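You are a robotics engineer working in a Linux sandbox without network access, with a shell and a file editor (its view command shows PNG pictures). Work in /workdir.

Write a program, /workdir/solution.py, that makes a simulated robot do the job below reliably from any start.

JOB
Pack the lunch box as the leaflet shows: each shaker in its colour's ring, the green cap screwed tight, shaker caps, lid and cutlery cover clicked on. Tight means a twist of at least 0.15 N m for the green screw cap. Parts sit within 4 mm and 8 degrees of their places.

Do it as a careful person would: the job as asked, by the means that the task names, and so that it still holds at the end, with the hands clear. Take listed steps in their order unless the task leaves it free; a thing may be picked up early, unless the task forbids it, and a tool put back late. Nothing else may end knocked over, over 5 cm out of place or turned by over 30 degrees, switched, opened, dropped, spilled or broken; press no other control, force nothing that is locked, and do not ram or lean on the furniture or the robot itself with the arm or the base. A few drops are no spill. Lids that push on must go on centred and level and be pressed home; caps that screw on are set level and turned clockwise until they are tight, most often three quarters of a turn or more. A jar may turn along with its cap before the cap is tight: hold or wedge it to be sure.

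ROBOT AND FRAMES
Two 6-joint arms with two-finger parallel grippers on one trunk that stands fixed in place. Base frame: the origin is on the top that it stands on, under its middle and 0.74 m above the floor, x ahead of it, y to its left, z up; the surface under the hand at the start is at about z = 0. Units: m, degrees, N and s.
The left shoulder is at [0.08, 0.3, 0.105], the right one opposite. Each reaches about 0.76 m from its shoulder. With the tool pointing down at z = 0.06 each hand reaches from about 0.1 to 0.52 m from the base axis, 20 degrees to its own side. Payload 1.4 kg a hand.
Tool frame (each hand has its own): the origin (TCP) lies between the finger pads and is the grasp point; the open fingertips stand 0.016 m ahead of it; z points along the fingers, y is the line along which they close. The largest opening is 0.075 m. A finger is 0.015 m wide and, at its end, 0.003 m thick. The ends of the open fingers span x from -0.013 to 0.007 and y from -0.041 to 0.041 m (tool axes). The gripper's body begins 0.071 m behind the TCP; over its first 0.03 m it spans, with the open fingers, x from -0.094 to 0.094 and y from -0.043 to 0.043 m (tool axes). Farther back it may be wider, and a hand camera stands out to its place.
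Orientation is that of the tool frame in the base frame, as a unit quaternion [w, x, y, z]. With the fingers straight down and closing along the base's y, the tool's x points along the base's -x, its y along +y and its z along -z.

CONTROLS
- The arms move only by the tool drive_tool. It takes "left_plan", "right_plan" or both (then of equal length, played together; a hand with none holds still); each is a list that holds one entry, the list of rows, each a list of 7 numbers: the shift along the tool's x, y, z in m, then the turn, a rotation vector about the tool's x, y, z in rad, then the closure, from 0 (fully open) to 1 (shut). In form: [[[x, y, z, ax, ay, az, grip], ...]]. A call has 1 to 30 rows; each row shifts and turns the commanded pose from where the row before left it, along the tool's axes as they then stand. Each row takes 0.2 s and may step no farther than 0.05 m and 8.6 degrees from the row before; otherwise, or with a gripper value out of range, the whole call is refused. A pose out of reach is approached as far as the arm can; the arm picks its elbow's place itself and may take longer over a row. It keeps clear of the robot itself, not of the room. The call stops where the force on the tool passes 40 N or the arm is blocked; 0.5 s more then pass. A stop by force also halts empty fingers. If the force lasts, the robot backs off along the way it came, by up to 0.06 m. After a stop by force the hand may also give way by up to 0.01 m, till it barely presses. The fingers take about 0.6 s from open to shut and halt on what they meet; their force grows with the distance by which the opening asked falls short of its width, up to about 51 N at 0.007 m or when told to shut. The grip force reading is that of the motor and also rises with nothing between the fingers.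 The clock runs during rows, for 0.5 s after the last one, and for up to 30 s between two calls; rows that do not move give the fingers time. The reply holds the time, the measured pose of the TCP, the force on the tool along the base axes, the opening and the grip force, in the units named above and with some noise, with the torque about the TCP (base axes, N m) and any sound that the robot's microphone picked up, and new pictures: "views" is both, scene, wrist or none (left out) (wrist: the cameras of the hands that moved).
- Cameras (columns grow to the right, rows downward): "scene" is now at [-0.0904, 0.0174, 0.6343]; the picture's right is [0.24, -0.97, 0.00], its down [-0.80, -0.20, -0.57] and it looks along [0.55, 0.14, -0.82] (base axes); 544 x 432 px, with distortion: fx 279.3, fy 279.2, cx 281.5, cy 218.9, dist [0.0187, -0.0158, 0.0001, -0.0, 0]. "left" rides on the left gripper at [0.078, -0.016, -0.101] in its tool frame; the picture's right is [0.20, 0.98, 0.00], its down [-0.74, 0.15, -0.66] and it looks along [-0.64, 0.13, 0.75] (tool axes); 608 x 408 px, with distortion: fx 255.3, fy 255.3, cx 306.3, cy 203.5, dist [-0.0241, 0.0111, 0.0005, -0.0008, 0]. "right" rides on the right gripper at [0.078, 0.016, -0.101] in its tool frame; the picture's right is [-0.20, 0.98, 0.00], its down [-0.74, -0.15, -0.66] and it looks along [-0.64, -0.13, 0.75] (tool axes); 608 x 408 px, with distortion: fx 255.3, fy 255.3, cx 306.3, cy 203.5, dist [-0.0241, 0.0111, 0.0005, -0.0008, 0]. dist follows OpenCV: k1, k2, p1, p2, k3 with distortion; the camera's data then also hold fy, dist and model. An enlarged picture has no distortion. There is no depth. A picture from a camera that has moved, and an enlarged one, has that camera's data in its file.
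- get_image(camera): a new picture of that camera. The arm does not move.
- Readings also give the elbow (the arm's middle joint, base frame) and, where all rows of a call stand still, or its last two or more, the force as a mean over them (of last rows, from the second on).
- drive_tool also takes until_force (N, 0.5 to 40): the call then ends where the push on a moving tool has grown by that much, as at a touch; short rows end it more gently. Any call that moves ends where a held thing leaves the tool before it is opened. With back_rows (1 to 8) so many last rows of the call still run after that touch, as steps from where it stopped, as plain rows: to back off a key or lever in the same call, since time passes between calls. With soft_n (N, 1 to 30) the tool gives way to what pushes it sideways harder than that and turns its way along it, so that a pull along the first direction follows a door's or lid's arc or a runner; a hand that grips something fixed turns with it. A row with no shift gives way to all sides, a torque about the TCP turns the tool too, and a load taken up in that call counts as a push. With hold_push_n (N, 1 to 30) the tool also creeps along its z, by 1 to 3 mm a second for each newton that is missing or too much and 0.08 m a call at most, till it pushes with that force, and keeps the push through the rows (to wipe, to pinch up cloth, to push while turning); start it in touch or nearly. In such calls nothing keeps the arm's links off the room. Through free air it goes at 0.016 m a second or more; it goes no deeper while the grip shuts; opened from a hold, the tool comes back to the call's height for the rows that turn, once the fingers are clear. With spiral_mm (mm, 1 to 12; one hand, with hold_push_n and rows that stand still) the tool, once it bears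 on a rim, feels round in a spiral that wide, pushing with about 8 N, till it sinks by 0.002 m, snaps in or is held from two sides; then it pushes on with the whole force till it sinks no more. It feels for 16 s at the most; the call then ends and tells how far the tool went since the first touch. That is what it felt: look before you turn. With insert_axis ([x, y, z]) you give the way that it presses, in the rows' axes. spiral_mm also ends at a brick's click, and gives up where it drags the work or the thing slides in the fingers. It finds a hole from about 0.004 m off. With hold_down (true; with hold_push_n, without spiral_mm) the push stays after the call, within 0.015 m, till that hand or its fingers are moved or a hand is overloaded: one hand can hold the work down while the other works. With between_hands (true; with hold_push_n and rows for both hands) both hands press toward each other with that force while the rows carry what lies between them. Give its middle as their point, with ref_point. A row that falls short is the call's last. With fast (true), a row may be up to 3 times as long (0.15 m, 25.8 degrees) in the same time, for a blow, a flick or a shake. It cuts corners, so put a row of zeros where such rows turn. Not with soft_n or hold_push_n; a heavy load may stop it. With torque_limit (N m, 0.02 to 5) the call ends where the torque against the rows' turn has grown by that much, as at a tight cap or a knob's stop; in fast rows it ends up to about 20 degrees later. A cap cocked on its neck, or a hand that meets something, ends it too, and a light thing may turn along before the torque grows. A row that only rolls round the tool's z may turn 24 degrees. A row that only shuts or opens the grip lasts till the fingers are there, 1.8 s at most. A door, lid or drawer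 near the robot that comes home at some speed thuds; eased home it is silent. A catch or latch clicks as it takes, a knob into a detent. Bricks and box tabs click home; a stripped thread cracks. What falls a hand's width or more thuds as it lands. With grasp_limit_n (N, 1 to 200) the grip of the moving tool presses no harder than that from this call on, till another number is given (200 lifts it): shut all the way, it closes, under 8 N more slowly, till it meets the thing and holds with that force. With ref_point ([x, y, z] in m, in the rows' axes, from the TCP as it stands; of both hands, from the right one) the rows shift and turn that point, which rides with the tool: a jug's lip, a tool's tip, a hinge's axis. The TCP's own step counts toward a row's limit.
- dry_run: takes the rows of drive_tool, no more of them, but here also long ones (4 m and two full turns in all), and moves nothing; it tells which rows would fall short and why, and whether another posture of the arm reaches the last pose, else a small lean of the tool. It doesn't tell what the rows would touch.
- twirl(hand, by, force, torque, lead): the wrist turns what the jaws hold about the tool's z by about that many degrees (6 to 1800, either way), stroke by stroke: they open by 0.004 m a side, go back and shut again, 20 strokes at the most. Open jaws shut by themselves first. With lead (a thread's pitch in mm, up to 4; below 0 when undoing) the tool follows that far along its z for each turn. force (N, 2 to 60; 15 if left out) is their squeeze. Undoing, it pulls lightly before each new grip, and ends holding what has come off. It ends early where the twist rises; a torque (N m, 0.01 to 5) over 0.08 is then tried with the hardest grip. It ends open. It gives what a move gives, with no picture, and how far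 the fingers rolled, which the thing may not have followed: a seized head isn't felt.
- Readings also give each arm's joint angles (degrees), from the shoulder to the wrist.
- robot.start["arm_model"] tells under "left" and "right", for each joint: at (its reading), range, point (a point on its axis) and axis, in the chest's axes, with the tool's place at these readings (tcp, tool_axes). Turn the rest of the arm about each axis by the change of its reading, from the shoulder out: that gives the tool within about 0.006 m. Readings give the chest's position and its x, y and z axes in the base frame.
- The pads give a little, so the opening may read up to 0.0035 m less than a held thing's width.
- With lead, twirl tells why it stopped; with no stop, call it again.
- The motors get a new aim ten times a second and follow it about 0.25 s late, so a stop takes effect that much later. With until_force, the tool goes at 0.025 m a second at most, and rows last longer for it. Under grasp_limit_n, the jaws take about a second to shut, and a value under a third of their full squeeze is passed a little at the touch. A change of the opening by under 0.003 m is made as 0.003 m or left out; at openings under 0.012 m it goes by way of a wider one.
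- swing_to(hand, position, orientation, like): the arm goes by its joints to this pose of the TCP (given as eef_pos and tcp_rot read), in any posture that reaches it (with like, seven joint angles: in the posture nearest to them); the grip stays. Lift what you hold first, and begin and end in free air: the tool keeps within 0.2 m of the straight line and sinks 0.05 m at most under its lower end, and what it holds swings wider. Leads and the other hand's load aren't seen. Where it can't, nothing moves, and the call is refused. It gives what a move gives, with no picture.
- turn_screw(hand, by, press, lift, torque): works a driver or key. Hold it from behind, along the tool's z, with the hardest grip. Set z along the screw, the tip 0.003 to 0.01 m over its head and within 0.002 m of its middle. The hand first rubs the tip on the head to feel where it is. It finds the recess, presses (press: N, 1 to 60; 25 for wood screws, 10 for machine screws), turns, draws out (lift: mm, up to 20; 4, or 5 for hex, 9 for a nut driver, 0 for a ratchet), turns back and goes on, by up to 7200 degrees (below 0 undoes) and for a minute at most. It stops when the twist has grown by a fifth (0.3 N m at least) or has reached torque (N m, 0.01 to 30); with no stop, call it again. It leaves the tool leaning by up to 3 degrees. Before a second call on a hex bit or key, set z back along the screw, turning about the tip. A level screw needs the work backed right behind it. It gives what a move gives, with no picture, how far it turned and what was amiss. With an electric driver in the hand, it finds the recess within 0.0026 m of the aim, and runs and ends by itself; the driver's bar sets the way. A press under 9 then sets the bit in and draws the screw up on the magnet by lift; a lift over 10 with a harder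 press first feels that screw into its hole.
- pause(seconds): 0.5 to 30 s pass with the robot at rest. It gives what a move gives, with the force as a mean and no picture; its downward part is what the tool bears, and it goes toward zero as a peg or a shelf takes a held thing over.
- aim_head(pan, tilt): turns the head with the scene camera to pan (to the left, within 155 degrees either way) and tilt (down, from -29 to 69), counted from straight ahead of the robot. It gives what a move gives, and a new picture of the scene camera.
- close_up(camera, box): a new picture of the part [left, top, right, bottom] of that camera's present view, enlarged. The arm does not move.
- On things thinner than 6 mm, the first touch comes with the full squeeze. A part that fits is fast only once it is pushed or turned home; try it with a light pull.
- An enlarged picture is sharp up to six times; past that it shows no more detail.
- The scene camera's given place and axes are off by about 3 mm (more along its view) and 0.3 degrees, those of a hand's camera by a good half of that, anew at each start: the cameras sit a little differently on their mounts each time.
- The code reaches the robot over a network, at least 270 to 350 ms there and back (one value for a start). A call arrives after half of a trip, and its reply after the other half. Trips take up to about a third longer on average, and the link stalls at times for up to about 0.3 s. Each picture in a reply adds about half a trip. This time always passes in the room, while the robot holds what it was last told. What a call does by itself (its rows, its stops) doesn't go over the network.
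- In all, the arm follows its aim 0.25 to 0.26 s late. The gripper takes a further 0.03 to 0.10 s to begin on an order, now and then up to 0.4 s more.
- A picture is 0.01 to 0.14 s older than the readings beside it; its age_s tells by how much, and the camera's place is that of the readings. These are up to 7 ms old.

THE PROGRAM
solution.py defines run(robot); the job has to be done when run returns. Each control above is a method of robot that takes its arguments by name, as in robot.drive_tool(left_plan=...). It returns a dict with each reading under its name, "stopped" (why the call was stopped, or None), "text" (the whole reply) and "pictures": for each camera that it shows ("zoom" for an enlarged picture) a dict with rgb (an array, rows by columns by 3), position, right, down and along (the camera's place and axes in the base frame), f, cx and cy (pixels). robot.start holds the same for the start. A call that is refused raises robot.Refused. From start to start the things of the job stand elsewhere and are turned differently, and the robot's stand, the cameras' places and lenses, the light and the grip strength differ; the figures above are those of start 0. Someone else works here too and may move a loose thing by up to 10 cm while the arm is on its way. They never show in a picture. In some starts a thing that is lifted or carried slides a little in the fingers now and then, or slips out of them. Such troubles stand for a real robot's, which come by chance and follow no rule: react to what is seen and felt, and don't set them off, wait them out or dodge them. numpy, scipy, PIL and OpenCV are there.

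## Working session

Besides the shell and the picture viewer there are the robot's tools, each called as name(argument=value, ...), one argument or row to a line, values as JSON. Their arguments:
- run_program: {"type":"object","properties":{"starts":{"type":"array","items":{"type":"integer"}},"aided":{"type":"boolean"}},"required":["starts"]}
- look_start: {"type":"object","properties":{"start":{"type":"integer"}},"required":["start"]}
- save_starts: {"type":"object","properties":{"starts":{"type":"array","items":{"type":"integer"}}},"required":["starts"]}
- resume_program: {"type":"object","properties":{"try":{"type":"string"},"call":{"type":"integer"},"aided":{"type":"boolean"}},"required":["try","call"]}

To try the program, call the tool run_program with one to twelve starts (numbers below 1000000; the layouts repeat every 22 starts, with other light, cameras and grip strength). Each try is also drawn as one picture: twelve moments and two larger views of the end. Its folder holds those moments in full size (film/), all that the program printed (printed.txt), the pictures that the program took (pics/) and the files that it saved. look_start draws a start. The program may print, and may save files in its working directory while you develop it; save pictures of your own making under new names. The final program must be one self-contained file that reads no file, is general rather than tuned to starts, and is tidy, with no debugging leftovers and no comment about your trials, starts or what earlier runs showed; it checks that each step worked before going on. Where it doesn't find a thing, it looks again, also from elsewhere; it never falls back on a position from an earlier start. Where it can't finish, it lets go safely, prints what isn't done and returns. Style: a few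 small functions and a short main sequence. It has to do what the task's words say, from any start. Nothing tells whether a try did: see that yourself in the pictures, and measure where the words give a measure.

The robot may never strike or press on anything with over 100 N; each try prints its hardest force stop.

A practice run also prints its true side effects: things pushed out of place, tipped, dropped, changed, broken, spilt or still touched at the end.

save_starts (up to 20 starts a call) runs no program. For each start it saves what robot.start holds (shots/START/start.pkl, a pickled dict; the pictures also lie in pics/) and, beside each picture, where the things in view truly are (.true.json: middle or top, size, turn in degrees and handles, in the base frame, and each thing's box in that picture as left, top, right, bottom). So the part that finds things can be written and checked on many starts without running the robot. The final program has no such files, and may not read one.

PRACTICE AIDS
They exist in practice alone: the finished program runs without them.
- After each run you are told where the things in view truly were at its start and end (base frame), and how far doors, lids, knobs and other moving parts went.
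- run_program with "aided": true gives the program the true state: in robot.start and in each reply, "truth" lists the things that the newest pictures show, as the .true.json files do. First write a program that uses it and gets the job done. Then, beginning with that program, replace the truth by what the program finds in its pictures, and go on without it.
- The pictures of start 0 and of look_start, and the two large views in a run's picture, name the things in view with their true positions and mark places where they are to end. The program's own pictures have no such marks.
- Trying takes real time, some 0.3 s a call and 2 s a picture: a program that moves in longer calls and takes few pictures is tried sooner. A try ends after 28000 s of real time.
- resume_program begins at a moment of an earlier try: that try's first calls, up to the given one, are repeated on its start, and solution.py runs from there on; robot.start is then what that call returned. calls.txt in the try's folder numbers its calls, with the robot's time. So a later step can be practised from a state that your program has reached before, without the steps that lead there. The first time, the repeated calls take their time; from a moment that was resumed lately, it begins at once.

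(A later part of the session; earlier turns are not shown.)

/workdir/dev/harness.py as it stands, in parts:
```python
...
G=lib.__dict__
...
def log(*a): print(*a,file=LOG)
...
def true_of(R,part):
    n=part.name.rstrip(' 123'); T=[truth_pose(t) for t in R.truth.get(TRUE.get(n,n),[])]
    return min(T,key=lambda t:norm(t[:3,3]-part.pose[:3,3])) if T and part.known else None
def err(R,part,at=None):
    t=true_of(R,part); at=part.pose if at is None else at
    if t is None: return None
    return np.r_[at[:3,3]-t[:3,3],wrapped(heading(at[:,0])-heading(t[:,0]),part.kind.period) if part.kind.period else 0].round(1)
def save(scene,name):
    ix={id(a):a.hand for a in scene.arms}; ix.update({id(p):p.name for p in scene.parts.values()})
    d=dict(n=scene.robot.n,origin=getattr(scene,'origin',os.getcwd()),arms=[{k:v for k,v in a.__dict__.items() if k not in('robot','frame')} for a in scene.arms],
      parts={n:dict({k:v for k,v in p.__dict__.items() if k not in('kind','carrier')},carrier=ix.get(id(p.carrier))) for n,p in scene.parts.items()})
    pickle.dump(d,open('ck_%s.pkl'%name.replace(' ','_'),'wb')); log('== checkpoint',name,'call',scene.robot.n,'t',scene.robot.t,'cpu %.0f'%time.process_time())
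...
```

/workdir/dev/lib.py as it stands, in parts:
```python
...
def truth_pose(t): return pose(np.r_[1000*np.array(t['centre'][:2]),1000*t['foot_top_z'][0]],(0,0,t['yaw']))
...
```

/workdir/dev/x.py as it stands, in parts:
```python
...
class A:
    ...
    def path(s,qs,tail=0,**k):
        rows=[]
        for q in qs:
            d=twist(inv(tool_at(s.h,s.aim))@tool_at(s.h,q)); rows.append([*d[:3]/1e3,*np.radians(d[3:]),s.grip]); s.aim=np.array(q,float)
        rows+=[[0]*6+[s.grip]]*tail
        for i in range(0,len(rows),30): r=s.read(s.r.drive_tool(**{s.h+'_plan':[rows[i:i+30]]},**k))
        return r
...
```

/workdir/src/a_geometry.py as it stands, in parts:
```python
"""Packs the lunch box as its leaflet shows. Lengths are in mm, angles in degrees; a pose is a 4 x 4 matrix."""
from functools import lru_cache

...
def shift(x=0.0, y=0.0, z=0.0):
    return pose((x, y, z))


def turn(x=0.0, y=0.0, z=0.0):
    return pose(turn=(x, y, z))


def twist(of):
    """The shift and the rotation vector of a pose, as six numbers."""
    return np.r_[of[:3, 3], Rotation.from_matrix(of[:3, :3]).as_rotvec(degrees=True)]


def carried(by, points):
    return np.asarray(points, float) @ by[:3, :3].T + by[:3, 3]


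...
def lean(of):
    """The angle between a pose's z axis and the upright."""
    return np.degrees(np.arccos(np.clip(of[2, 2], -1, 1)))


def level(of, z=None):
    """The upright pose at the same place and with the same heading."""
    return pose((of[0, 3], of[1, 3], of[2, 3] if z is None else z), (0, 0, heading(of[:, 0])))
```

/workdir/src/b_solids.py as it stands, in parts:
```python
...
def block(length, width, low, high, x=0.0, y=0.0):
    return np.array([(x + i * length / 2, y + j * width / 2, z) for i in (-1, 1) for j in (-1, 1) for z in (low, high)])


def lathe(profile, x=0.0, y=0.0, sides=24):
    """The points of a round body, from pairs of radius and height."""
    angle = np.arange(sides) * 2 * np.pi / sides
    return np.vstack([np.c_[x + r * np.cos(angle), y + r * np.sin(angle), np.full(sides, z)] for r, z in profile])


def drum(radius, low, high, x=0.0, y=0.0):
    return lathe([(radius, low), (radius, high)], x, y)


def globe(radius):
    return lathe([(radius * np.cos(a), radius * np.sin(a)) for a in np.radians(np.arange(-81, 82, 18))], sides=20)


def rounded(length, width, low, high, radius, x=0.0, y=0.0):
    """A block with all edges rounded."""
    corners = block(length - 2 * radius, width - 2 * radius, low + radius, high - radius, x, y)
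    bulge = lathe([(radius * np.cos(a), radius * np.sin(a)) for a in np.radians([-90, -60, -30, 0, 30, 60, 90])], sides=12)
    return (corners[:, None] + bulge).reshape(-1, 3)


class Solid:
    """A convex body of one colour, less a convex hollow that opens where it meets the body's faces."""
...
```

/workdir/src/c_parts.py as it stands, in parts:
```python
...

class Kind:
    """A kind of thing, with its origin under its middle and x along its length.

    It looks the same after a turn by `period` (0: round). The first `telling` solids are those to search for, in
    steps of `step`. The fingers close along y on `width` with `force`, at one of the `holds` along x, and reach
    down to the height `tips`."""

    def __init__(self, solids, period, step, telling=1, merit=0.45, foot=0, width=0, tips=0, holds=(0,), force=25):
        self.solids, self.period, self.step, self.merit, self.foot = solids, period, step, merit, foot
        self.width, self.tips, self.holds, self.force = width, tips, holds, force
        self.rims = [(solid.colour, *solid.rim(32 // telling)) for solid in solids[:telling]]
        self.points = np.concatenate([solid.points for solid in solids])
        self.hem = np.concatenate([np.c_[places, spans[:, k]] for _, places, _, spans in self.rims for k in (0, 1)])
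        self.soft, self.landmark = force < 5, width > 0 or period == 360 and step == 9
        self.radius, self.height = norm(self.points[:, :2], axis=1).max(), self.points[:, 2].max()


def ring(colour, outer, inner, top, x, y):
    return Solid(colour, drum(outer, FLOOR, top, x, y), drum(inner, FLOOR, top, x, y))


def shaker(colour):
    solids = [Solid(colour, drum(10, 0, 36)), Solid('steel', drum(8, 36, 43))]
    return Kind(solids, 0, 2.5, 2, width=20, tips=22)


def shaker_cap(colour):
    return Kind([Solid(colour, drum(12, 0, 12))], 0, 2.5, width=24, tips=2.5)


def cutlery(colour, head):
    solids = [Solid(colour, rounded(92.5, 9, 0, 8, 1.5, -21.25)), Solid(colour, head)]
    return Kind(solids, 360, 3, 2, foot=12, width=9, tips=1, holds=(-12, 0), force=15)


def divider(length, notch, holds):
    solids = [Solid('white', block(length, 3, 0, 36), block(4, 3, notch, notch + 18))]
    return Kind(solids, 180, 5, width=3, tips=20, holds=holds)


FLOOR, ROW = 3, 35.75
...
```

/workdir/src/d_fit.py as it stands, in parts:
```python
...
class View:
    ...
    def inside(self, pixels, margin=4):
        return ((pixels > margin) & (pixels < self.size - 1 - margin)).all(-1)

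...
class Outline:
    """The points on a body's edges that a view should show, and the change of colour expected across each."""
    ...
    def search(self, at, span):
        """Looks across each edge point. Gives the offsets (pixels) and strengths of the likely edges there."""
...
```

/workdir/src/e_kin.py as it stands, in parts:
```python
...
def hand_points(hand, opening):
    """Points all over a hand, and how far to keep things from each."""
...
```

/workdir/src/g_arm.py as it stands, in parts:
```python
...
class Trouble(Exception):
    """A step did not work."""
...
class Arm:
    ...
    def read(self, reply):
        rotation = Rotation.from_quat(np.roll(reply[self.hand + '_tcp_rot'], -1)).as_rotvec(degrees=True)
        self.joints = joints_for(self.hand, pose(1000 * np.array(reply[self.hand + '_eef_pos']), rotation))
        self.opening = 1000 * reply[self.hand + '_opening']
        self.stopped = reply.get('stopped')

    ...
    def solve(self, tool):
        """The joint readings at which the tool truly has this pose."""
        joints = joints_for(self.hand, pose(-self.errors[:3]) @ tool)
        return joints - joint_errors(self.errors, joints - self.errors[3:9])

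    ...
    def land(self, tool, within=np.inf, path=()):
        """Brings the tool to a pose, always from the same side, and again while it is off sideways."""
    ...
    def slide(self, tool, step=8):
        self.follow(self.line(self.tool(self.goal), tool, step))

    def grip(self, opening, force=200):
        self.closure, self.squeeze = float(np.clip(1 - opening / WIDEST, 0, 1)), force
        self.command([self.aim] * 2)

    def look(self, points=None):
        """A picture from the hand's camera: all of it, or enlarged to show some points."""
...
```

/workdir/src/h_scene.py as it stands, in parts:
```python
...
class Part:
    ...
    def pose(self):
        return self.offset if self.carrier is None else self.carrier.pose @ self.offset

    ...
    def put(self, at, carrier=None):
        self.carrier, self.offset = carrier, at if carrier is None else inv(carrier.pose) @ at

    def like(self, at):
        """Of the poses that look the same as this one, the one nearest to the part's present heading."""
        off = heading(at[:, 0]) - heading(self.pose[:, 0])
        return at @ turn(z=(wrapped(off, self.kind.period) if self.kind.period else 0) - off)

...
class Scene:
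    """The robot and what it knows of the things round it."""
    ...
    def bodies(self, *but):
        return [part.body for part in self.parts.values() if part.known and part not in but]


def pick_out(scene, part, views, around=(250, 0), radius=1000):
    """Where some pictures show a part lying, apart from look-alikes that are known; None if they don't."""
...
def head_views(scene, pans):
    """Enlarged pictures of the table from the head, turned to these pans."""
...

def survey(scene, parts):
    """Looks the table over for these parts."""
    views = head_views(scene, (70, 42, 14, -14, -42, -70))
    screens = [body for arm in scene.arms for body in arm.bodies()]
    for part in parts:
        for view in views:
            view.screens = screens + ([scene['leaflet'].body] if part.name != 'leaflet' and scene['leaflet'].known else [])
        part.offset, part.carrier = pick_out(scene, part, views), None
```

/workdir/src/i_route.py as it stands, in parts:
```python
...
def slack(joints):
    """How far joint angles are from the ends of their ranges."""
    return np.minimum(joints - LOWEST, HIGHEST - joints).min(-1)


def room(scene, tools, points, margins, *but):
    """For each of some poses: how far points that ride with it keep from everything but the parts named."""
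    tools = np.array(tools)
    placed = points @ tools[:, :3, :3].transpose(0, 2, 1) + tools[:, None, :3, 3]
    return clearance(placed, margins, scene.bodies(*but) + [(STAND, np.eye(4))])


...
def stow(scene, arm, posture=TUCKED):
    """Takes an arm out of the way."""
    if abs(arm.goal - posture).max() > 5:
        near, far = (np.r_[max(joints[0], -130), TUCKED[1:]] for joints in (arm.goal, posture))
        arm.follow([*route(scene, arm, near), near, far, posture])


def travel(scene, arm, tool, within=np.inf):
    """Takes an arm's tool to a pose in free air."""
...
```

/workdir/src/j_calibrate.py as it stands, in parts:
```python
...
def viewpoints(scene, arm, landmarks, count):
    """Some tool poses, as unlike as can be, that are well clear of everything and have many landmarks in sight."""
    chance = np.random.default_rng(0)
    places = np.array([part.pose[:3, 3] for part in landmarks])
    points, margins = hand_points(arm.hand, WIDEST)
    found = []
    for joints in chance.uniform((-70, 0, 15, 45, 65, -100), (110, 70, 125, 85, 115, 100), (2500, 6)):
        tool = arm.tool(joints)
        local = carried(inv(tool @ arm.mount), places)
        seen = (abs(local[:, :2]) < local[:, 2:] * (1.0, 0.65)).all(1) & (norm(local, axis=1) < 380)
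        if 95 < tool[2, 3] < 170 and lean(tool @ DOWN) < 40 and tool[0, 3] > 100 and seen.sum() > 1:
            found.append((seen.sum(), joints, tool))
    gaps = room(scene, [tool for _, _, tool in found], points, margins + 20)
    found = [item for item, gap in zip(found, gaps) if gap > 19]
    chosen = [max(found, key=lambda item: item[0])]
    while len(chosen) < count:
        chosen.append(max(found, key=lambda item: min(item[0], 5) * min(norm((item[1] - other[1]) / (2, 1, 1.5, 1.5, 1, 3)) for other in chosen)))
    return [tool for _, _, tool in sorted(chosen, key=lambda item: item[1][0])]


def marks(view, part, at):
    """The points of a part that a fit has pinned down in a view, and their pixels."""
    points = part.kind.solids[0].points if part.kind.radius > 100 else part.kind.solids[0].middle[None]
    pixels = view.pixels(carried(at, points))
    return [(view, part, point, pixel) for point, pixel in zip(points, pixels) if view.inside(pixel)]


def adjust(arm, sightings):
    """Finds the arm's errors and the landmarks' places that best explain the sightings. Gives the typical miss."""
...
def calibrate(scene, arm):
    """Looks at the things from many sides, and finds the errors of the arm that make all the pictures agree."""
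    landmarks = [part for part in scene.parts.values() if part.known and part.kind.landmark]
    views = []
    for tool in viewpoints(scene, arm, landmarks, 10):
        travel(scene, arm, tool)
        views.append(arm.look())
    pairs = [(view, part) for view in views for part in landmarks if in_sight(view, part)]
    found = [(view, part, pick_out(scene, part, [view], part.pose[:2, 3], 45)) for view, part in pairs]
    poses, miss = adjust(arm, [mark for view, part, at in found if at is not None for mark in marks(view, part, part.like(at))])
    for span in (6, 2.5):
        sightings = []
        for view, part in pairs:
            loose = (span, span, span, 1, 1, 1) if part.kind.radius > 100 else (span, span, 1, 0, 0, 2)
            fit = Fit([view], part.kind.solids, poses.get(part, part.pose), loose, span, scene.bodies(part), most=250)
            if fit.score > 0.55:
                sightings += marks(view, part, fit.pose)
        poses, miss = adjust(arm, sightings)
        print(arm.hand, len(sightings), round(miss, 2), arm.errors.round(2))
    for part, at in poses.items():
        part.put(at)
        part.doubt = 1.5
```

View /workdir/tmp/a.png

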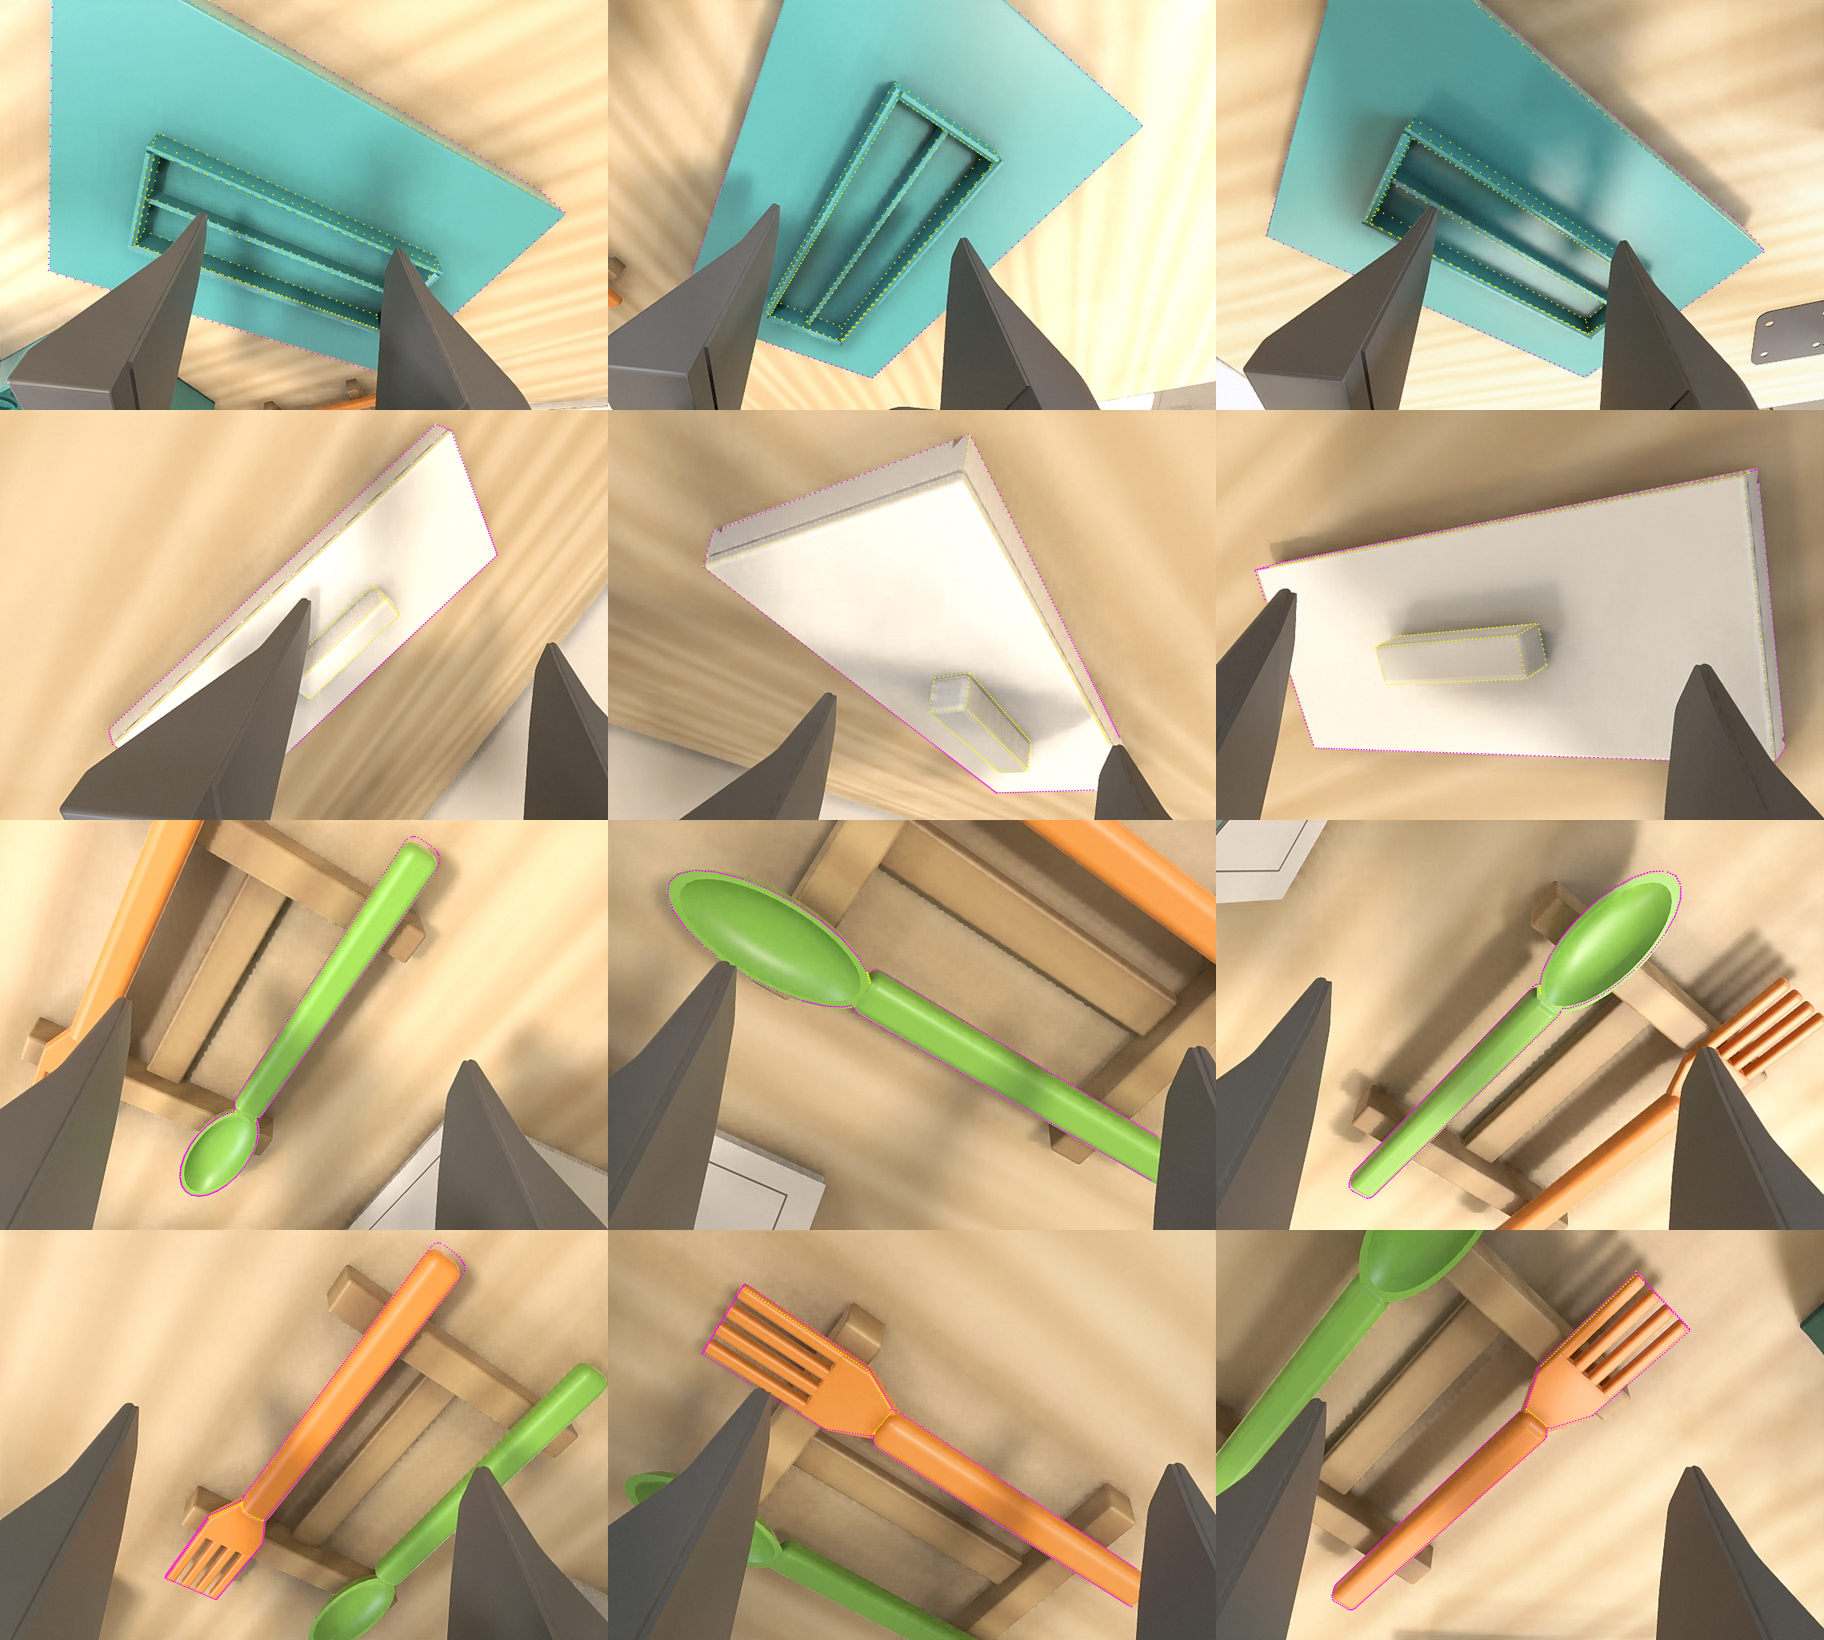

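```bash
cd /workdir; python3 - <<'E'
s=open('src/c_parts.py').read()
head=s[:s.index('class Kind')]
open('src/c_parts.py','w').write(head+'''class Kind:
    """A kind of thing, with its origin under its middle and x along its length.

    It looks the same after a turn by `period` (0: round). The first `telling` solids are those to search for, in
    steps of `step`, at the height `foot`; a find needs that `merit`. Each of the `holds` is a heading, a place along
    it and the width across it there; the fingers reach down to the height `tips` and close with `force`."""

    def __init__(self, solids, period, step, telling=1, merit=0.45, foot=0, holds=(), tips=0, force=25):
        self.solids, self.period, self.step, self.merit, self.foot = solids, period, step, merit, foot
        self.holds, self.tips, self.force, self.soft = holds, tips, force, force < 5
        self.rims = [(solid.colour, *solid.rim(32 // telling)) for solid in solids[:telling]]
        self.hem = np.concatenate([np.c_[places, spans[:, k]] for _, places, _, spans in self.rims for k in (0, 1)])
        self.points = np.concatenate([solid.points for solid in solids])
        self.radius, self.height = norm(self.points[:, :2], axis=1).max(), self.points[:, 2].max()


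def ring(colour, bore, x):
    """A ring on the box's floor, with its lead-in."""
    return [Solid(colour, drum(bore + 3, FLOOR, 11.1, x, ROW), drum(bore, FLOOR, 11.1, x, ROW)),
            Solid(colour, drum(bore + 3, 11.1, 13.3, x, ROW), lathe([(bore, 11.1), (bore + 2.8, 13.3)], x, ROW))]


def slot(angle, wall):
    """The two ribs on a wall of the box that take a divider."""
    profile = ((2, FLOOR), (5, FLOOR), (2, 35.5), (5, 39.5), (4.2, 39.5))
    return [Solid('teal', carried(turn(z=angle), [(x, side * y, z) for x in (wall - 5, wall) for y, z in profile])) for side in (-1, 1)]


def shaker(colour):
    solids = [Solid(colour, drum(10, 0, 35.5)), Solid('steel', lathe([(8.1, 35.5), (8.1, 40.5), (7, 42.7)]))]
    return Kind(solids, 0, 2.5, 2, holds=[(0, 0, 20)], tips=19)


def shaker_cap(colour):
    return Kind([Solid(colour, lathe([(11.8, 0), (11.8, 11), (7, 11.8)]))], 0, 2.5, holds=[(0, 0, 23.6)], tips=2.5)


def cutlery(colour, head):
    solids = [Solid(colour, rounded(93, 9, 0, 8, 2.2, -21)), Solid(colour, head)]
    return Kind(solids, 360, 3, 2, foot=12, holds=[(0, -5, 9), (180, 5, 9)], tips=1, force=20)


def divider(length, notch, places):
    solids = [Solid('white', block(length, 3, 0, 36), block(4, 3, notch, notch + 18))]
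    return Kind(solids, 180, 5, foot=6, holds=[(0, x, 3) for x in places], tips=20)


FLOOR, ROW = 3, 35.75
POT_X, SALT_X, PEPPER_X, SEATS_X = 28.6, 66.6, 95.3, (22.9, 55.8, 88.7)
BOX = Kind([Solid('teal', block(226, 146, 0, 42), block(220, 140, FLOOR, 42)),
            *ring('white', 10.75, SALT_X), *ring('black', 10.75, PEPPER_X), *ring('teal', 20.75, POT_X),
            *slot(0, 110), *slot(90, 70), *slot(180, 110), *slot(270, 70),
            *(Solid('teal', drum(11, FLOOR, 5.5, x, -ROW), drum(8, FLOOR, 5.5, x, -ROW)) for x in SEATS_X)], 360, 9)
LID = Kind([Solid('teal', block(233.5, 153.5, 0, 25)),
            Solid('teal', np.r_[block(149.5, 55.5, 25, 35.8), block(145.3, 51.3, 38, 38)], block(144.5, 50.5, 25, 38)),
            Solid('teal', block(144.5, 2.6, 25, 34.3))], 180, 9, holds=[(0, 0, 55.5)], tips=27, force=50)
COVER = Kind([Solid('white', block(157, 62.6, 0, 9)), Solid('white', block(48.5, 11.4, 9, 20))], 180, 5,
             holds=[(0, 0, 12), (90, 0, 50)], tips=11)
LONG_DIVIDER, SHORT_DIVIDER = divider(219, 18, [0]), divider(139, 0, [-18, 28])
ICE_PACK = Kind([Solid('blue', rounded(92, 46, 0, 36, 4))], 180, 5, holds=[(0, 0, 46)], tips=21, force=20)
FRITTATA = Kind([Solid('yellow', rounded(43, 43, 0, 30, 2.5))], 90, 4, holds=[(0, 0, 43)], tips=15, force=3)
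TOMATO = Kind([Solid('tomato', globe(12) + (0, 0, 12))], 0, 2.5, holds=[(0, 0, 24)], tips=6, force=3)
POT = Kind([Solid('amber', drum(20, 0, 34)), Solid('white', lathe([(17.2, 34), (17.2, 42.7), (16, 44)]), drum(14, 34, 44))],
           0, 2.5, 2, holds=[(0, 0, 40)], tips=19, force=15)
SALT, PEPPER, WHITE_CAP, BLACK_CAP = shaker('white'), shaker('black'), shaker_cap('white'), shaker_cap('black')
GREEN_CAP = Kind([Solid('green', lathe([(21.2, 0), (21.2, 11.7), (18.3, 15.3)]))], 0, 3, holds=[(0, 0, 43)], tips=2.5)
SPOON = cutlery('green', lathe([(6, 0.2), (10, 6)]) * (2.17, 1, 1) + (46, 0, 0))
FORK = cutlery('orange', np.r_[block(31.5, 20, 1, 3.5, 51.75), block(1, 9, 1, 3.5, 25.5)])

LEAFLET = Kind([Solid('teal', carried(turn(y=30), block(0.6, 94.5, 13, 75, -0.3, -150))),
                Solid('white', [(x, y, z) for x, z in ((0, 0), (151, 262), (186, 0)) for y in (-213, 213)])], 360, 8)
BOARD = Kind([Solid('walnut', block(240, 226, 0, 10)), Solid('yellow', block(214, 200, 10, 40))], 180, 9, merit=0.2)
TRAY = Kind([Solid('slate', block(146, 62, 0, 6))], 180, 6)
DISH = Kind([Solid('white', block(163, 46, 0, 6))], 180, 5)
RACK = Kind([Solid('oak', block(100, 15, 0, 19, 0, y)) for y in (-31, -13, 13, 31)], 180, 5)
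REST = Kind([Solid('oak', block(10, 86, 0, 12, x)) for x in (-42, 42)], 180, 5)
RACKED = Kind([Solid('white', block(219, 3, 6, 42, 0, 22)), Solid('white', block(139, 3, 6, 42, 0, -22)), *RACK.solids], 360, 5, 2)

THINGS = {'leaflet': LEAFLET, 'box': BOX, 'lid': LID, 'cover': COVER, 'rack': RACK, 'long divider': LONG_DIVIDER,
          'short divider': SHORT_DIVIDER, 'board': BOARD, 'tray': TRAY, 'dish': DISH, 'ice pack': ICE_PACK,
          'frittata 1': FRITTATA, 'frittata 2': FRITTATA, 'tomato 1': TOMATO, 'tomato 2': TOMATO, 'tomato 3': TOMATO,
          'pot': POT, 'salt shaker': SALT, 'pepper shaker': PEPPER, 'green cap': GREEN_CAP, 'white cap': WHITE_CAP,
          'black cap': BLACK_CAP, 'spoon': SPOON, 'fork': FORK, 'rest': REST}
''')
def sub(f,a,b):
    s=open(f).read(); assert a in s,(f,a); open(f,'w').write(s.replace(a,b))
s=open('src/h_scene.py').read()
s=s[:s.index('def survey')]+'''def survey(scene, parts):
    """Looks the table over for these parts."""
    views = head_views(scene, (70, 42, 14, -14, -42, -70))
    screens = [body for arm in scene.arms for body in arm.bodies()]
    for part in parts:
        for view in views:
            view.screens = screens + ([scene['leaflet'].body] if part.name != 'leaflet' and scene['leaflet'].known else [])
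        if part.name == 'rack':
            for _, at in search(views, RACKED, 0, np.zeros(2), 1200)[:1]:
                part.put(at)
                scene['long divider'].put(at @ shift(0, 22, 6))
                scene['short divider'].put(at @ shift(0, -22, 6))
        elif part.name == 'rest':
            if scene['fork'].known:
                part.put(level(scene['fork'].pose, 0) @ shift(y=26.5))
        elif 'divider' not in part.name or not part.known:
            part.offset, part.carrier, part.doubt = pick_out(scene, part, views), None, 7.0
'''
open('src/h_scene.py','w').write(s)
f='src/j_calibrate.py'
sub(f,"if part.known and part.kind.landmark]","if part.known and (part.kind.holds or part.kind is BOX) and 'divider' not in part.name]")
sub(f,"""    points, margins = hand_points(arm.hand, WIDEST)
    found = []""","""    worth = np.array([3 if part.kind.radius > 60 else 1 for part in landmarks])
    points, margins = hand_points(arm.hand, WIDEST)
    found = []""")
sub(f,"chance.uniform((-70, 0, 15, 45, 65, -100), (110, 70, 125, 85, 115, 100), (2500, 6))","chance.uniform((-80, -10, 15, 35, 65, -100), (110, 70, 135, 85, 115, 100), (3000, 6))")
sub(f,"seen.sum() > 1:\n            found.append((seen.sum(), joints, tool))","seen.sum() > 1:\n            found.append((seen @ worth, joints, tool))")
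sub(f,"landmarks, 10)","landmarks, 12)")
sub(f,'''def marks(view, part, at):
    """The points of a part that a fit has pinned down in a view, and their pixels."""
    points = part.kind.solids[0].points if part.kind.radius > 100 else part.kind.solids[0].middle[None]
    pixels = view.pixels(carried(at, points))
    return [(view, part, point, pixel) for point, pixel in zip(points, pixels) if view.inside(pixel)]
''','''def marks(view, part, at):
    """The points of a part that its fit pins down in a view, and their pixels: the middle, or the ends of a big one."""
    points = part.kind.solids[0].middle[None]
    if part.kind.radius > 60:
        points = Outline(view, part.kind.solids, at, most=100).points
        points = points[np.unique((points[:, :2] @ [[1, 1, -1, -1], [1, -1, 1, -1]]).argmax(0))] if len(points) else points
    return [(view, part, point, pixel) for point, pixel in zip(points, view.pixels(carried(at, points)))]
''')
sub(f,"if part.kind.radius > 100 else (span","if part.kind.radius > 60 else (span")
E
cat > src/k_plan.py <<'E'
# ---------------------------------------------------------------- choosing how to hold things

Hold = namedtuple('Hold', 'arm grasp width')


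def grasps(kind):
    """The ways to hold a kind of thing: for each the tilt, the tool's pose in the thing's frame, and the width."""
    depth = min(kind.height - kind.tips, 16) / 2
    for tilt in (0, 12, 24, -15, 35, 45):
        axes = turn(y=-tilt) @ DOWN
        pad, *tips = carried(axes, [(1 - depth / 2, 0, 16 - depth), (7, 0, 16), (-5, 0, 16)])
        for angle, place, width in kind.holds:
            yield tilt, turn(z=angle) @ shift(place - pad[0], 0, kind.tips - min(tip[2] for tip in tips)) @ axes, width


def headroom(scene, part, at):
    """How far a part has to rise from a pose to be clear over all that is near."""
    near = [other for other in scene.parts.values() if other is not part and other.known and other.kind is not LEAFLET
            and norm(other.pose[:2, 3] - at[:2, 3]) < other.kind.radius + part.kind.radius + 20]
    return max([other.pose[2, 3] + other.kind.height + 10 - at[2, 3] for other in near] + [part.kind.height - part.kind.tips + 18, 30])


def stance(scene, part, at, hold):
    """Of the tool poses for a hold on a part at a pose, the best: its cost, the pose, and the room round the hand."""
    arm, rise = hold.arm, headroom(scene, part, at)
    tools = [at @ turn(z=spin) @ hold.grasp for spin in np.arange(0, 360, part.kind.period or 15)]
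    options = []
    for tool in tools:
        joints = arm.solve(tool)
        spare = slack(joints) > 1 and min(slack(joints), slack(arm.solve(shift(z=rise) @ tool)))
        if spare > 1:
            options.append((max(2 - spare / 5, 0) ** 2 + (joints[5] / 150) ** 2, tool))
    if not options:
        return np.inf, None, 0
    levels = [shift(z=up) @ tool for _, tool in options for up in (0, 8, 20, rise)]
    gaps = room(scene, levels, *hand_points(arm.hand, hold.width + 5), part).reshape(-1, 4).min(1)
    costs = [cost for cost, _ in options] + np.maximum(8 - gaps, 0) ** 2 / 6 + np.maximum(-gaps, 0) * 10
    return costs.min(), options[costs.argmin()][1], gaps[costs.argmin()]


def best_hold(scene, part, start, end, arms):
    """The cheapest hold by which one of these arms takes a part from one pose to another, and its cost."""
    best = np.inf, None
    for arm in arms:
        for tilt, grasp, width in grasps(part.kind):
            hold, cost = Hold(arm, grasp, width), (tilt / 15) ** 2
            for at in (end, start):
                cost += stance(scene, part, at, hold)[0] if cost < best[0] else 0
            best = min(best, (cost, hold), key=lambda item: item[0])
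    return best
E
cat > src/l_moves.py <<'E'
# ---------------------------------------------------------------- picking up and putting down

def apart(first, second):
    return norm(first[:2, 3] - second[:2, 3])


def refit(scene, part, view, loose, span, pivot=None):
    return Fit([view], part.kind.solids, part.pose, loose, span, scene.bodies(part), pivot)


def locate(scene, part, view):
    """Finds a part that lies on the table in a hand's picture: where it was, or else round about."""
    big, soft = part.kind.radius > 70, part.kind.soft
    height, tilt = 3 if soft else 1.5 if big else 0.3, 4 if part.kind is FRITTATA else 0.3 if big else 0
    spread = 2 * part.doubt
    fit = refit(scene, part, view, (spread, spread, height, tilt, tilt, 3 if part.kind.period else 0), 2 + spread)
    if fit.score < 0.65:
        at = pick_out(scene, part, [view], part.pose[:2, 3], 140)
        if at is None:
            print('locate', part.name, 'failed', round(fit.score, 2), fit.count)
            return False
        part.put(part.like(at))
        fit = refit(scene, part, view, (3, 3, height, tilt, tilt, 3 if part.kind.period else 0), 4)
    print('locate', part.name, round(fit.score, 2), fit.count, twist(inv(part.pose) @ fit.pose).round(1))
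    part.put(fit.pose)
    part.doubt = 1.5
    return True


def fetch(scene, part, hold):
    """Picks a part up and lifts it clear."""
    arm = hold.arm
    _, tool, gap = stance(scene, part, part.pose, hold)
    rise, expected = headroom(scene, part, part.pose), part.pose
    arm.closure = 1 - min(hold.width + 30, WIDEST) / WIDEST
    travel(scene, arm, shift(z=rise) @ tool)
    if not locate(scene, part, arm.look()):
        part.offset = None
        raise Trouble(f'the {part.name} is not where it was')
    if apart(part.pose, expected) > 20:
        raise Trouble(f'the {part.name} has moved')
    _, tool, gap = stance(scene, part, level(part.pose), hold)
    arm.grip(hold.width + 5 + np.clip(gap - 1, 1, 10))
    arm.land(shift(z=rise) @ tool, 1.5)
    arm.slide(tool)
    print('grasp', part.name, twist(inv(tool) @ arm.pose).round(1), round(gap, 1))
    arm.grip(0, part.kind.force)
    print('opening', arm.opening, hold.width)
    if not -4.5 < arm.opening - hold.width < 2.5:
        arm.grip(hold.width + 15)
        arm.slide(shift(z=rise) @ tool)
        raise Trouble(f'the fingers missed the {part.name}')
    miss = inv(arm.pose) @ tool
    part.carrier, part.offset = arm, shift(miss[0, 3], 0, miss[2, 3]) @ inv(hold.grasp)
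    arm.slide(shift(z=rise) @ tool)


def check_hold(scene, part, view):
    """Finds how a part lies in the fingers."""
    arm = part.carrier
    fit = refit(scene, part, view, (1.5, 0.8, 0.7, 0.5, 1.5, 0.5), 4, arm.pose)
    print('in hand', part.name, round(fit.score, 2), fit.count, twist(inv(arm.pose) @ fit.pose @ inv(part.offset)).round(1))
    part.put(fit.pose, arm)


def deliver(scene, part, hold, base, offset):
    """Brings a held part over its place on a base, and lowers it there."""
    arm = hold.arm
    _, tool, gap = stance(scene, part, base.pose @ offset, hold)
    offset = inv(base.pose) @ tool @ inv(hold.grasp)
    rise = headroom(scene, part, base.pose @ offset)
    travel(scene, arm, shift(z=rise) @ tool)
    view = arm.look()
    check_hold(scene, part, view)
    locate(scene, base, view)
    target = base.pose @ offset
    tool = target @ inv(part.offset)
    arm.land(shift(z=rise) @ tool, 0.6)
    print('hover', twist(inv(target) @ part.pose).round(1), round(gap, 1))
    for up in (rise - 9, rise - 18, 12, 3, -1.5):
        if up < arm.tool(arm.goal)[2, 3] - tool[2, 3]:
            arm.slide(shift(z=up) @ tool, 3)
            print('  down', up, twist(inv(target) @ part.pose).round(1))
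    return offset, tool, rise


def let_go(scene, part, hold, base, rise):
    arm = hold.arm
    part.put(part.pose, base)
    arm.grip(hold.width + 5, part.kind.force)
    arm.slide(shift(z=rise) @ arm.tool(arm.goal))
E
sed -i 's/^from functools import lru_cache/from collections import namedtuple\nfrom functools import lru_cache/' src/a_geometry.py
cat >> dev/harness.py <<'E'
# ---- overlays of every fit made through refit
_refit=G['refit']; os.makedirs('fits',exist_ok=True)
def refit(scene,part,view,*a,**k):
    f=_refit(scene,part,view,*a,**k)
    if scene.robot is not None and getattr(f,'outlines',None):
        im=cv2.resize(view.rgb,None,fx=2,fy=2,interpolation=cv2.INTER_CUBIC); o=f.outlines[0]; P=view.pixels(carried(f.pose,o.points))*2+.5
        for p,c in zip(P,o.coloured): cv2.circle(im,(int(p[0]*16),int(p[1]*16)),14,(255,0,255) if c else (255,255,0),-1,cv2.LINE_AA,4)
        lo=np.maximum(P.min(0)-60,0).astype(int); hi=(P.max(0)+60).astype(int)
        refit.n+=1; cv2.imwrite('fits/%03d_%d_%s.jpg'%(scene.robot.n,refit.n%10,part.name.replace(' ','_')),im[lo[1]:hi[1],lo[0]:hi[0],::-1])
    return f
refit.n=0; G['refit']=refit
def inbox(R,part,base='lunch box'):
    t=true_of(R,part); b=R.truth.get(base)
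    if t is None or not b: return None
    return twist(inv(truth_pose(b[0]))@t)[[0,1,2,5]].round(1)
E
cat > solution.py <<'E'
import sys; sys.path.insert(0,'/workdir/dev')
from harness import *
@main
def run(R):
    scene=Scene(R)
    for arm in scene.arms: stow(scene,arm,PARKED)
    survey(scene,scene.parts.values())
    save(scene,'survey')
    for arm in scene.arms: calibrate(scene,arm)
    for p in scene.parts.values():
        if not p.known or err(R,p) is not None: log(p.name,p.doubt,p.known and err(R,p))
    save(scene,'calibrated'); box=scene['box']
    for name,off in (('long divider',shift(z=3)),('short divider',pose((0,0,3),(0,0,90))),('frittata 1',shift(-81.5,-ROW,3)),('frittata 2',shift(-30.5,-ROW,3)),('ice pack',shift(-55.75,ROW,3)),
       *(('tomato %d'%(k+1),shift(x,-ROW,3)) for k,x in enumerate(SEATS_X)),('pepper shaker',shift(PEPPER_X,ROW,3)),('salt shaker',shift(SALT_X,ROW,3)),('pot',shift(POT_X,ROW,3))):
        part=scene[name]
        for attempt in range(3):
            if not part.known: break
            cost,hold=best_hold(scene,part,level(part.pose),box.pose@off,scene.arms); log('---',name,round(cost,1),hold and (hold.arm.hand,round(lean(hold.grasp@DOWN))),'#',R.n)
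            if cost>40: break
            try:
                fetch(scene,part,hold); o,tool,rise=deliver(scene,part,hold,box,off); let_go(scene,part,hold,box,rise)
                v=hold.arm.look(); locate(scene,box,v); f=refit(scene,part,v,(2,2,1,1,1,2),4); log('seen',round(f.score,2),twist(inv(box.pose@o)@f.pose).round(1),'true',inbox(R,part)); save(scene,name); break
            except Trouble as e: log('TROUBLE',e)
E
```

```text
(no output)
```

run_program(
  starts=[1,5,9],
  aided=true,
)

```text
start 1: the program ran to its end; ended at 932 s after 406 calls; force stops 0; side effects: none; picture: runs/014_start1/film.png
truly, at the start (base frame, m): lunch box middle [0.306, 0.266, 0.021], turned -87.0 degrees; long divider middle [0.487, 0.261, 0.024], turned -100.0 degrees; short divider middle [0.443, 0.268, 0.024], turned -100.0 degrees; ice pack middle [0.302, -0.003, 0.018], turned -110.0 degrees; frittata square middle [0.251, 0.101, 0.015], turned 41.0 degrees; frittata square middle [0.355, -0.144, 0.015], turned -114.0 degrees; orange tomato middle [0.418, 0.142, 0.012], turned -32.0 degrees; orange tomato middle [0.484, 0.101, 0.018], turned -19.0 degrees; orange tomato middle [0.375, -0.027, 0.018], turned -167.0 degrees; dressing pot middle [0.086, 0.125, 0.022], turned 34.0 degrees; salt shaker middle [0.285, -0.127, 0.022], turned 106.0 degrees; pepper shaker middle [0.183, 0.112, 0.022], turned -82.0 degrees; travel fork middle [0.411, 0.468, 0.016], turned -91.0 degrees; travel spoon middle [0.464, 0.467, 0.016], turned -91.0 degrees; green screw cap middle [0.135, -0.139, 0.008], turned 99.0 degrees; white shaker cap middle [0.539, -0.104, 0.006], turned -162.0 degrees
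truly, at the end (base frame, m): lunch box middle [0.306, 0.266, 0.021], turned -87.0 degrees; long divider middle [0.322, 0.257, 0.025], turned 91.0 degrees; ice pack middle [0.302, -0.003, 0.018], turned -110.0 degrees; frittata square middle [0.251, 0.101, 0.015], turned 41.0 degrees; orange tomato middle [0.418, 0.142, 0.012], turned -32.0 degrees; orange tomato middle [0.481, 0.102, 0.018], turned -19.0 degrees; orange tomato middle [0.375, -0.027, 0.018], turned -167.0 degrees; dressing pot middle [0.086, 0.125, 0.022], turned 34.0 degrees; salt shaker middle [0.285, -0.127, 0.022], turned 106.0 degrees; pepper shaker middle [0.183, 0.112, 0.022], turned -82.0 degrees; green screw cap middle [0.135, -0.139, 0.008], turned 99.0 degrees; white shaker cap middle [0.539, -0.104, 0.006], turned -162.0 degrees; black shaker cap middle [0.208, -0.098, 0.006], turned 112.0 degrees; frittata plate middle [0.395, -0.009, 0.003], turned -87.0 degrees; frittata wedge middle [0.272, -0.38, 0.025], turned 0.0 degrees; serving platter middle [0.365, -0.59, 0.008], turned -90.0 degrees
calls 406 t 931.7 cpu 58

start 5: the program ran to its end; ended at 349 s after 155 calls; force stops 0; side effects: none; picture: runs/014_start5/film.png
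truly, at the start (base frame, m): lunch box middle [0.243, 0.207, 0.021], turned 177.0 degrees; long divider middle [0.453, 0.167, 0.024], turned -108.0 degrees; short divider middle [0.411, 0.181, 0.024], turned -108.0 degrees; ice pack middle [0.181, -0.206, 0.018], turned 17.0 degrees; frittata square middle [0.39, -0.093, 0.021], turned -72.0 degrees; frittata square middle [0.28, 0.02, 0.015], turned -88.0 degrees; orange tomato middle [0.331, -0.074, 0.012], turned 92.0 degrees; orange tomato middle [0.322, -0.122, 0.012], turned -72.0 degrees; orange tomato middle [0.105, -0.084, 0.012], turned 172.0 degrees; dressing pot middle [0.35, -0.192, 0.022], turned 160.0 degrees; salt shaker middle [0.226, 0.005, 0.022], turned 175.0 degrees; pepper shaker middle [0.245, -0.049, 0.022], turned -59.0 degrees; travel fork middle [0.352, 0.407, 0.016], turned -122.0 degrees; travel spoon middle [0.396, 0.379, 0.016], turned -122.0 degrees; green screw cap middle [0.356, 0.049, 0.008], turned 171.0 degrees; white shaker cap middle [0.434, -0.218, 0.006], turned 10.0 degrees
truly, at the end (base frame, m): lunch box middle [0.243, 0.207, 0.021], turned 177.0 degrees; long divider middle [0.453, 0.167, 0.024], turned -108.0 degrees; short divider middle [0.411, 0.181, 0.024], turned -108.0 degrees; ice pack middle [0.181, -0.206, 0.018], turned 17.0 degrees; frittata square middle [0.39, -0.093, 0.021], turned -72.0 degrees; frittata square middle [0.28, 0.02, 0.015], turned -88.0 degrees; orange tomato middle [0.331, -0.074, 0.012], turned 92.0 degrees; orange tomato middle [0.322, -0.122, 0.012], turned -72.0 degrees; orange tomato middle [0.105, -0.084, 0.012], turned 172.0 degrees; dressing pot middle [0.35, -0.192, 0.022], turned 160.0 degrees; salt shaker middle [0.226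, 0.005, 0.022], turned 175.0 degrees; travel fork middle [0.352, 0.407, 0.016], turned -122.0 degrees; travel spoon middle [0.396, 0.379, 0.016], turned -122.0 degrees; green screw cap middle [0.356, 0.049, 0.008], turned 171.0 degrees; white shaker cap middle [0.434, -0.218, 0.006], turned 10.0 degrees; black shaker cap middle [0.644, -0.169, 0.006], turned -142.0 degrees
calls 155 t 348.5 cpu 49

start 9: the program ran to its end; ended at 357 s after 135 calls; force stops 0; side effects: none; picture: runs/014_start9/film.png
truly, at the start (base frame, m): lunch box middle [0.302, 0.268, 0.021], turned -90.0 degrees; long divider middle [0.459, 0.253, 0.024], turned -94.0 degrees; short divider middle [0.415, 0.256, 0.024], turned -94.0 degrees; ice pack middle [0.126, -0.133, 0.018], turned 95.0 degrees; frittata square middle [0.306, -0.04, 0.015], turned 69.0 degrees; frittata square middle [0.389, -0.046, 0.021], turned -124.0 degrees; orange tomato middle [0.475, 0.117, 0.012], turned 4.0 degrees; orange tomato middle [0.244, 0.095, 0.012], turned 142.0 degrees; orange tomato middle [0.278, -0.147, 0.012], turned -122.0 degrees; dressing pot middle [0.149, 0.156, 0.022], turned -137.0 degrees; salt shaker middle [0.092, 0.092, 0.022], turned -87.0 degrees; pepper shaker middle [0.619, 0.02, 0.022], turned -162.0 degrees; travel fork middle [0.401, 0.498, 0.016], turned -68.0 degrees; travel spoon middle [0.45, 0.517, 0.016], turned -68.0 degrees; green screw cap middle [0.326, 0.059, 0.008], turned 21.0 degrees; white shaker cap middle [0.1, -0.023, 0.006], turned -53.0 degrees
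truly, at the end (base frame, m): lunch box middle [0.302, 0.268, 0.021], turned -90.0 degrees; long divider middle [0.302, 0.268, 0.04], turned -90.0 degrees; short divider middle [0.302, 0.269, 0.042], turned 0.0 degrees; ice pack middle [0.126, -0.133, 0.018], turned 95.0 degrees; frittata square middle [0.306, -0.04, 0.015], turned 69.0 degrees; frittata square middle [0.389, -0.046, 0.021], turned -124.0 degrees; orange tomato middle [0.475, 0.117, 0.012], turned 4.0 degrees; orange tomato middle [0.244, 0.095, 0.012], turned 142.0 degrees; orange tomato middle [0.278, -0.147, 0.012], turned -122.0 degrees; dressing pot middle [0.149, 0.156, 0.022], turned -137.0 degrees; salt shaker middle [0.092, 0.092, 0.022], turned -87.0 degrees; green screw cap middle [0.326, 0.059, 0.008], turned 21.0 degrees; white shaker cap middle [0.1, -0.023, 0.006], turned -53.0 degrees; black shaker cap middle [0.471, -0.109, 0.006], turned 9.0 degrees; lunch box lid middle [0.206, 0.604, 0.02], turned -84.0 degrees; cutlery cover middle [0.414, 0.692, 0.011], turned 133.0 degrees
Traceback (most recent call last):
  File "/workdir/dev/harness.py", line 54, in run
    try: fn(R)
         ~~^^^
  File "solution.py", line 21, in run
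    fetch(scene,part,hold); o,tool,rise=deliver(scene,part,hold,box,off); let_go(scene,part,hold,box,rise)
    ~~~~~^^^^^^^^^^^^^^^^^
  File "/workdir/src/l_moves.py", line 44, in fetch
    arm.land(shift(z=rise) @ tool, 1.5)
             ~~~~~~~~~~~~~~^~~~~~
ValueError: matmul: Input operand 1 does not have enough dimensions (has 0, gufunc core with signature (n?,k),(k,m?)->(n?,m?) requires 1)

calls 135 t 357.2 cpu 46
```

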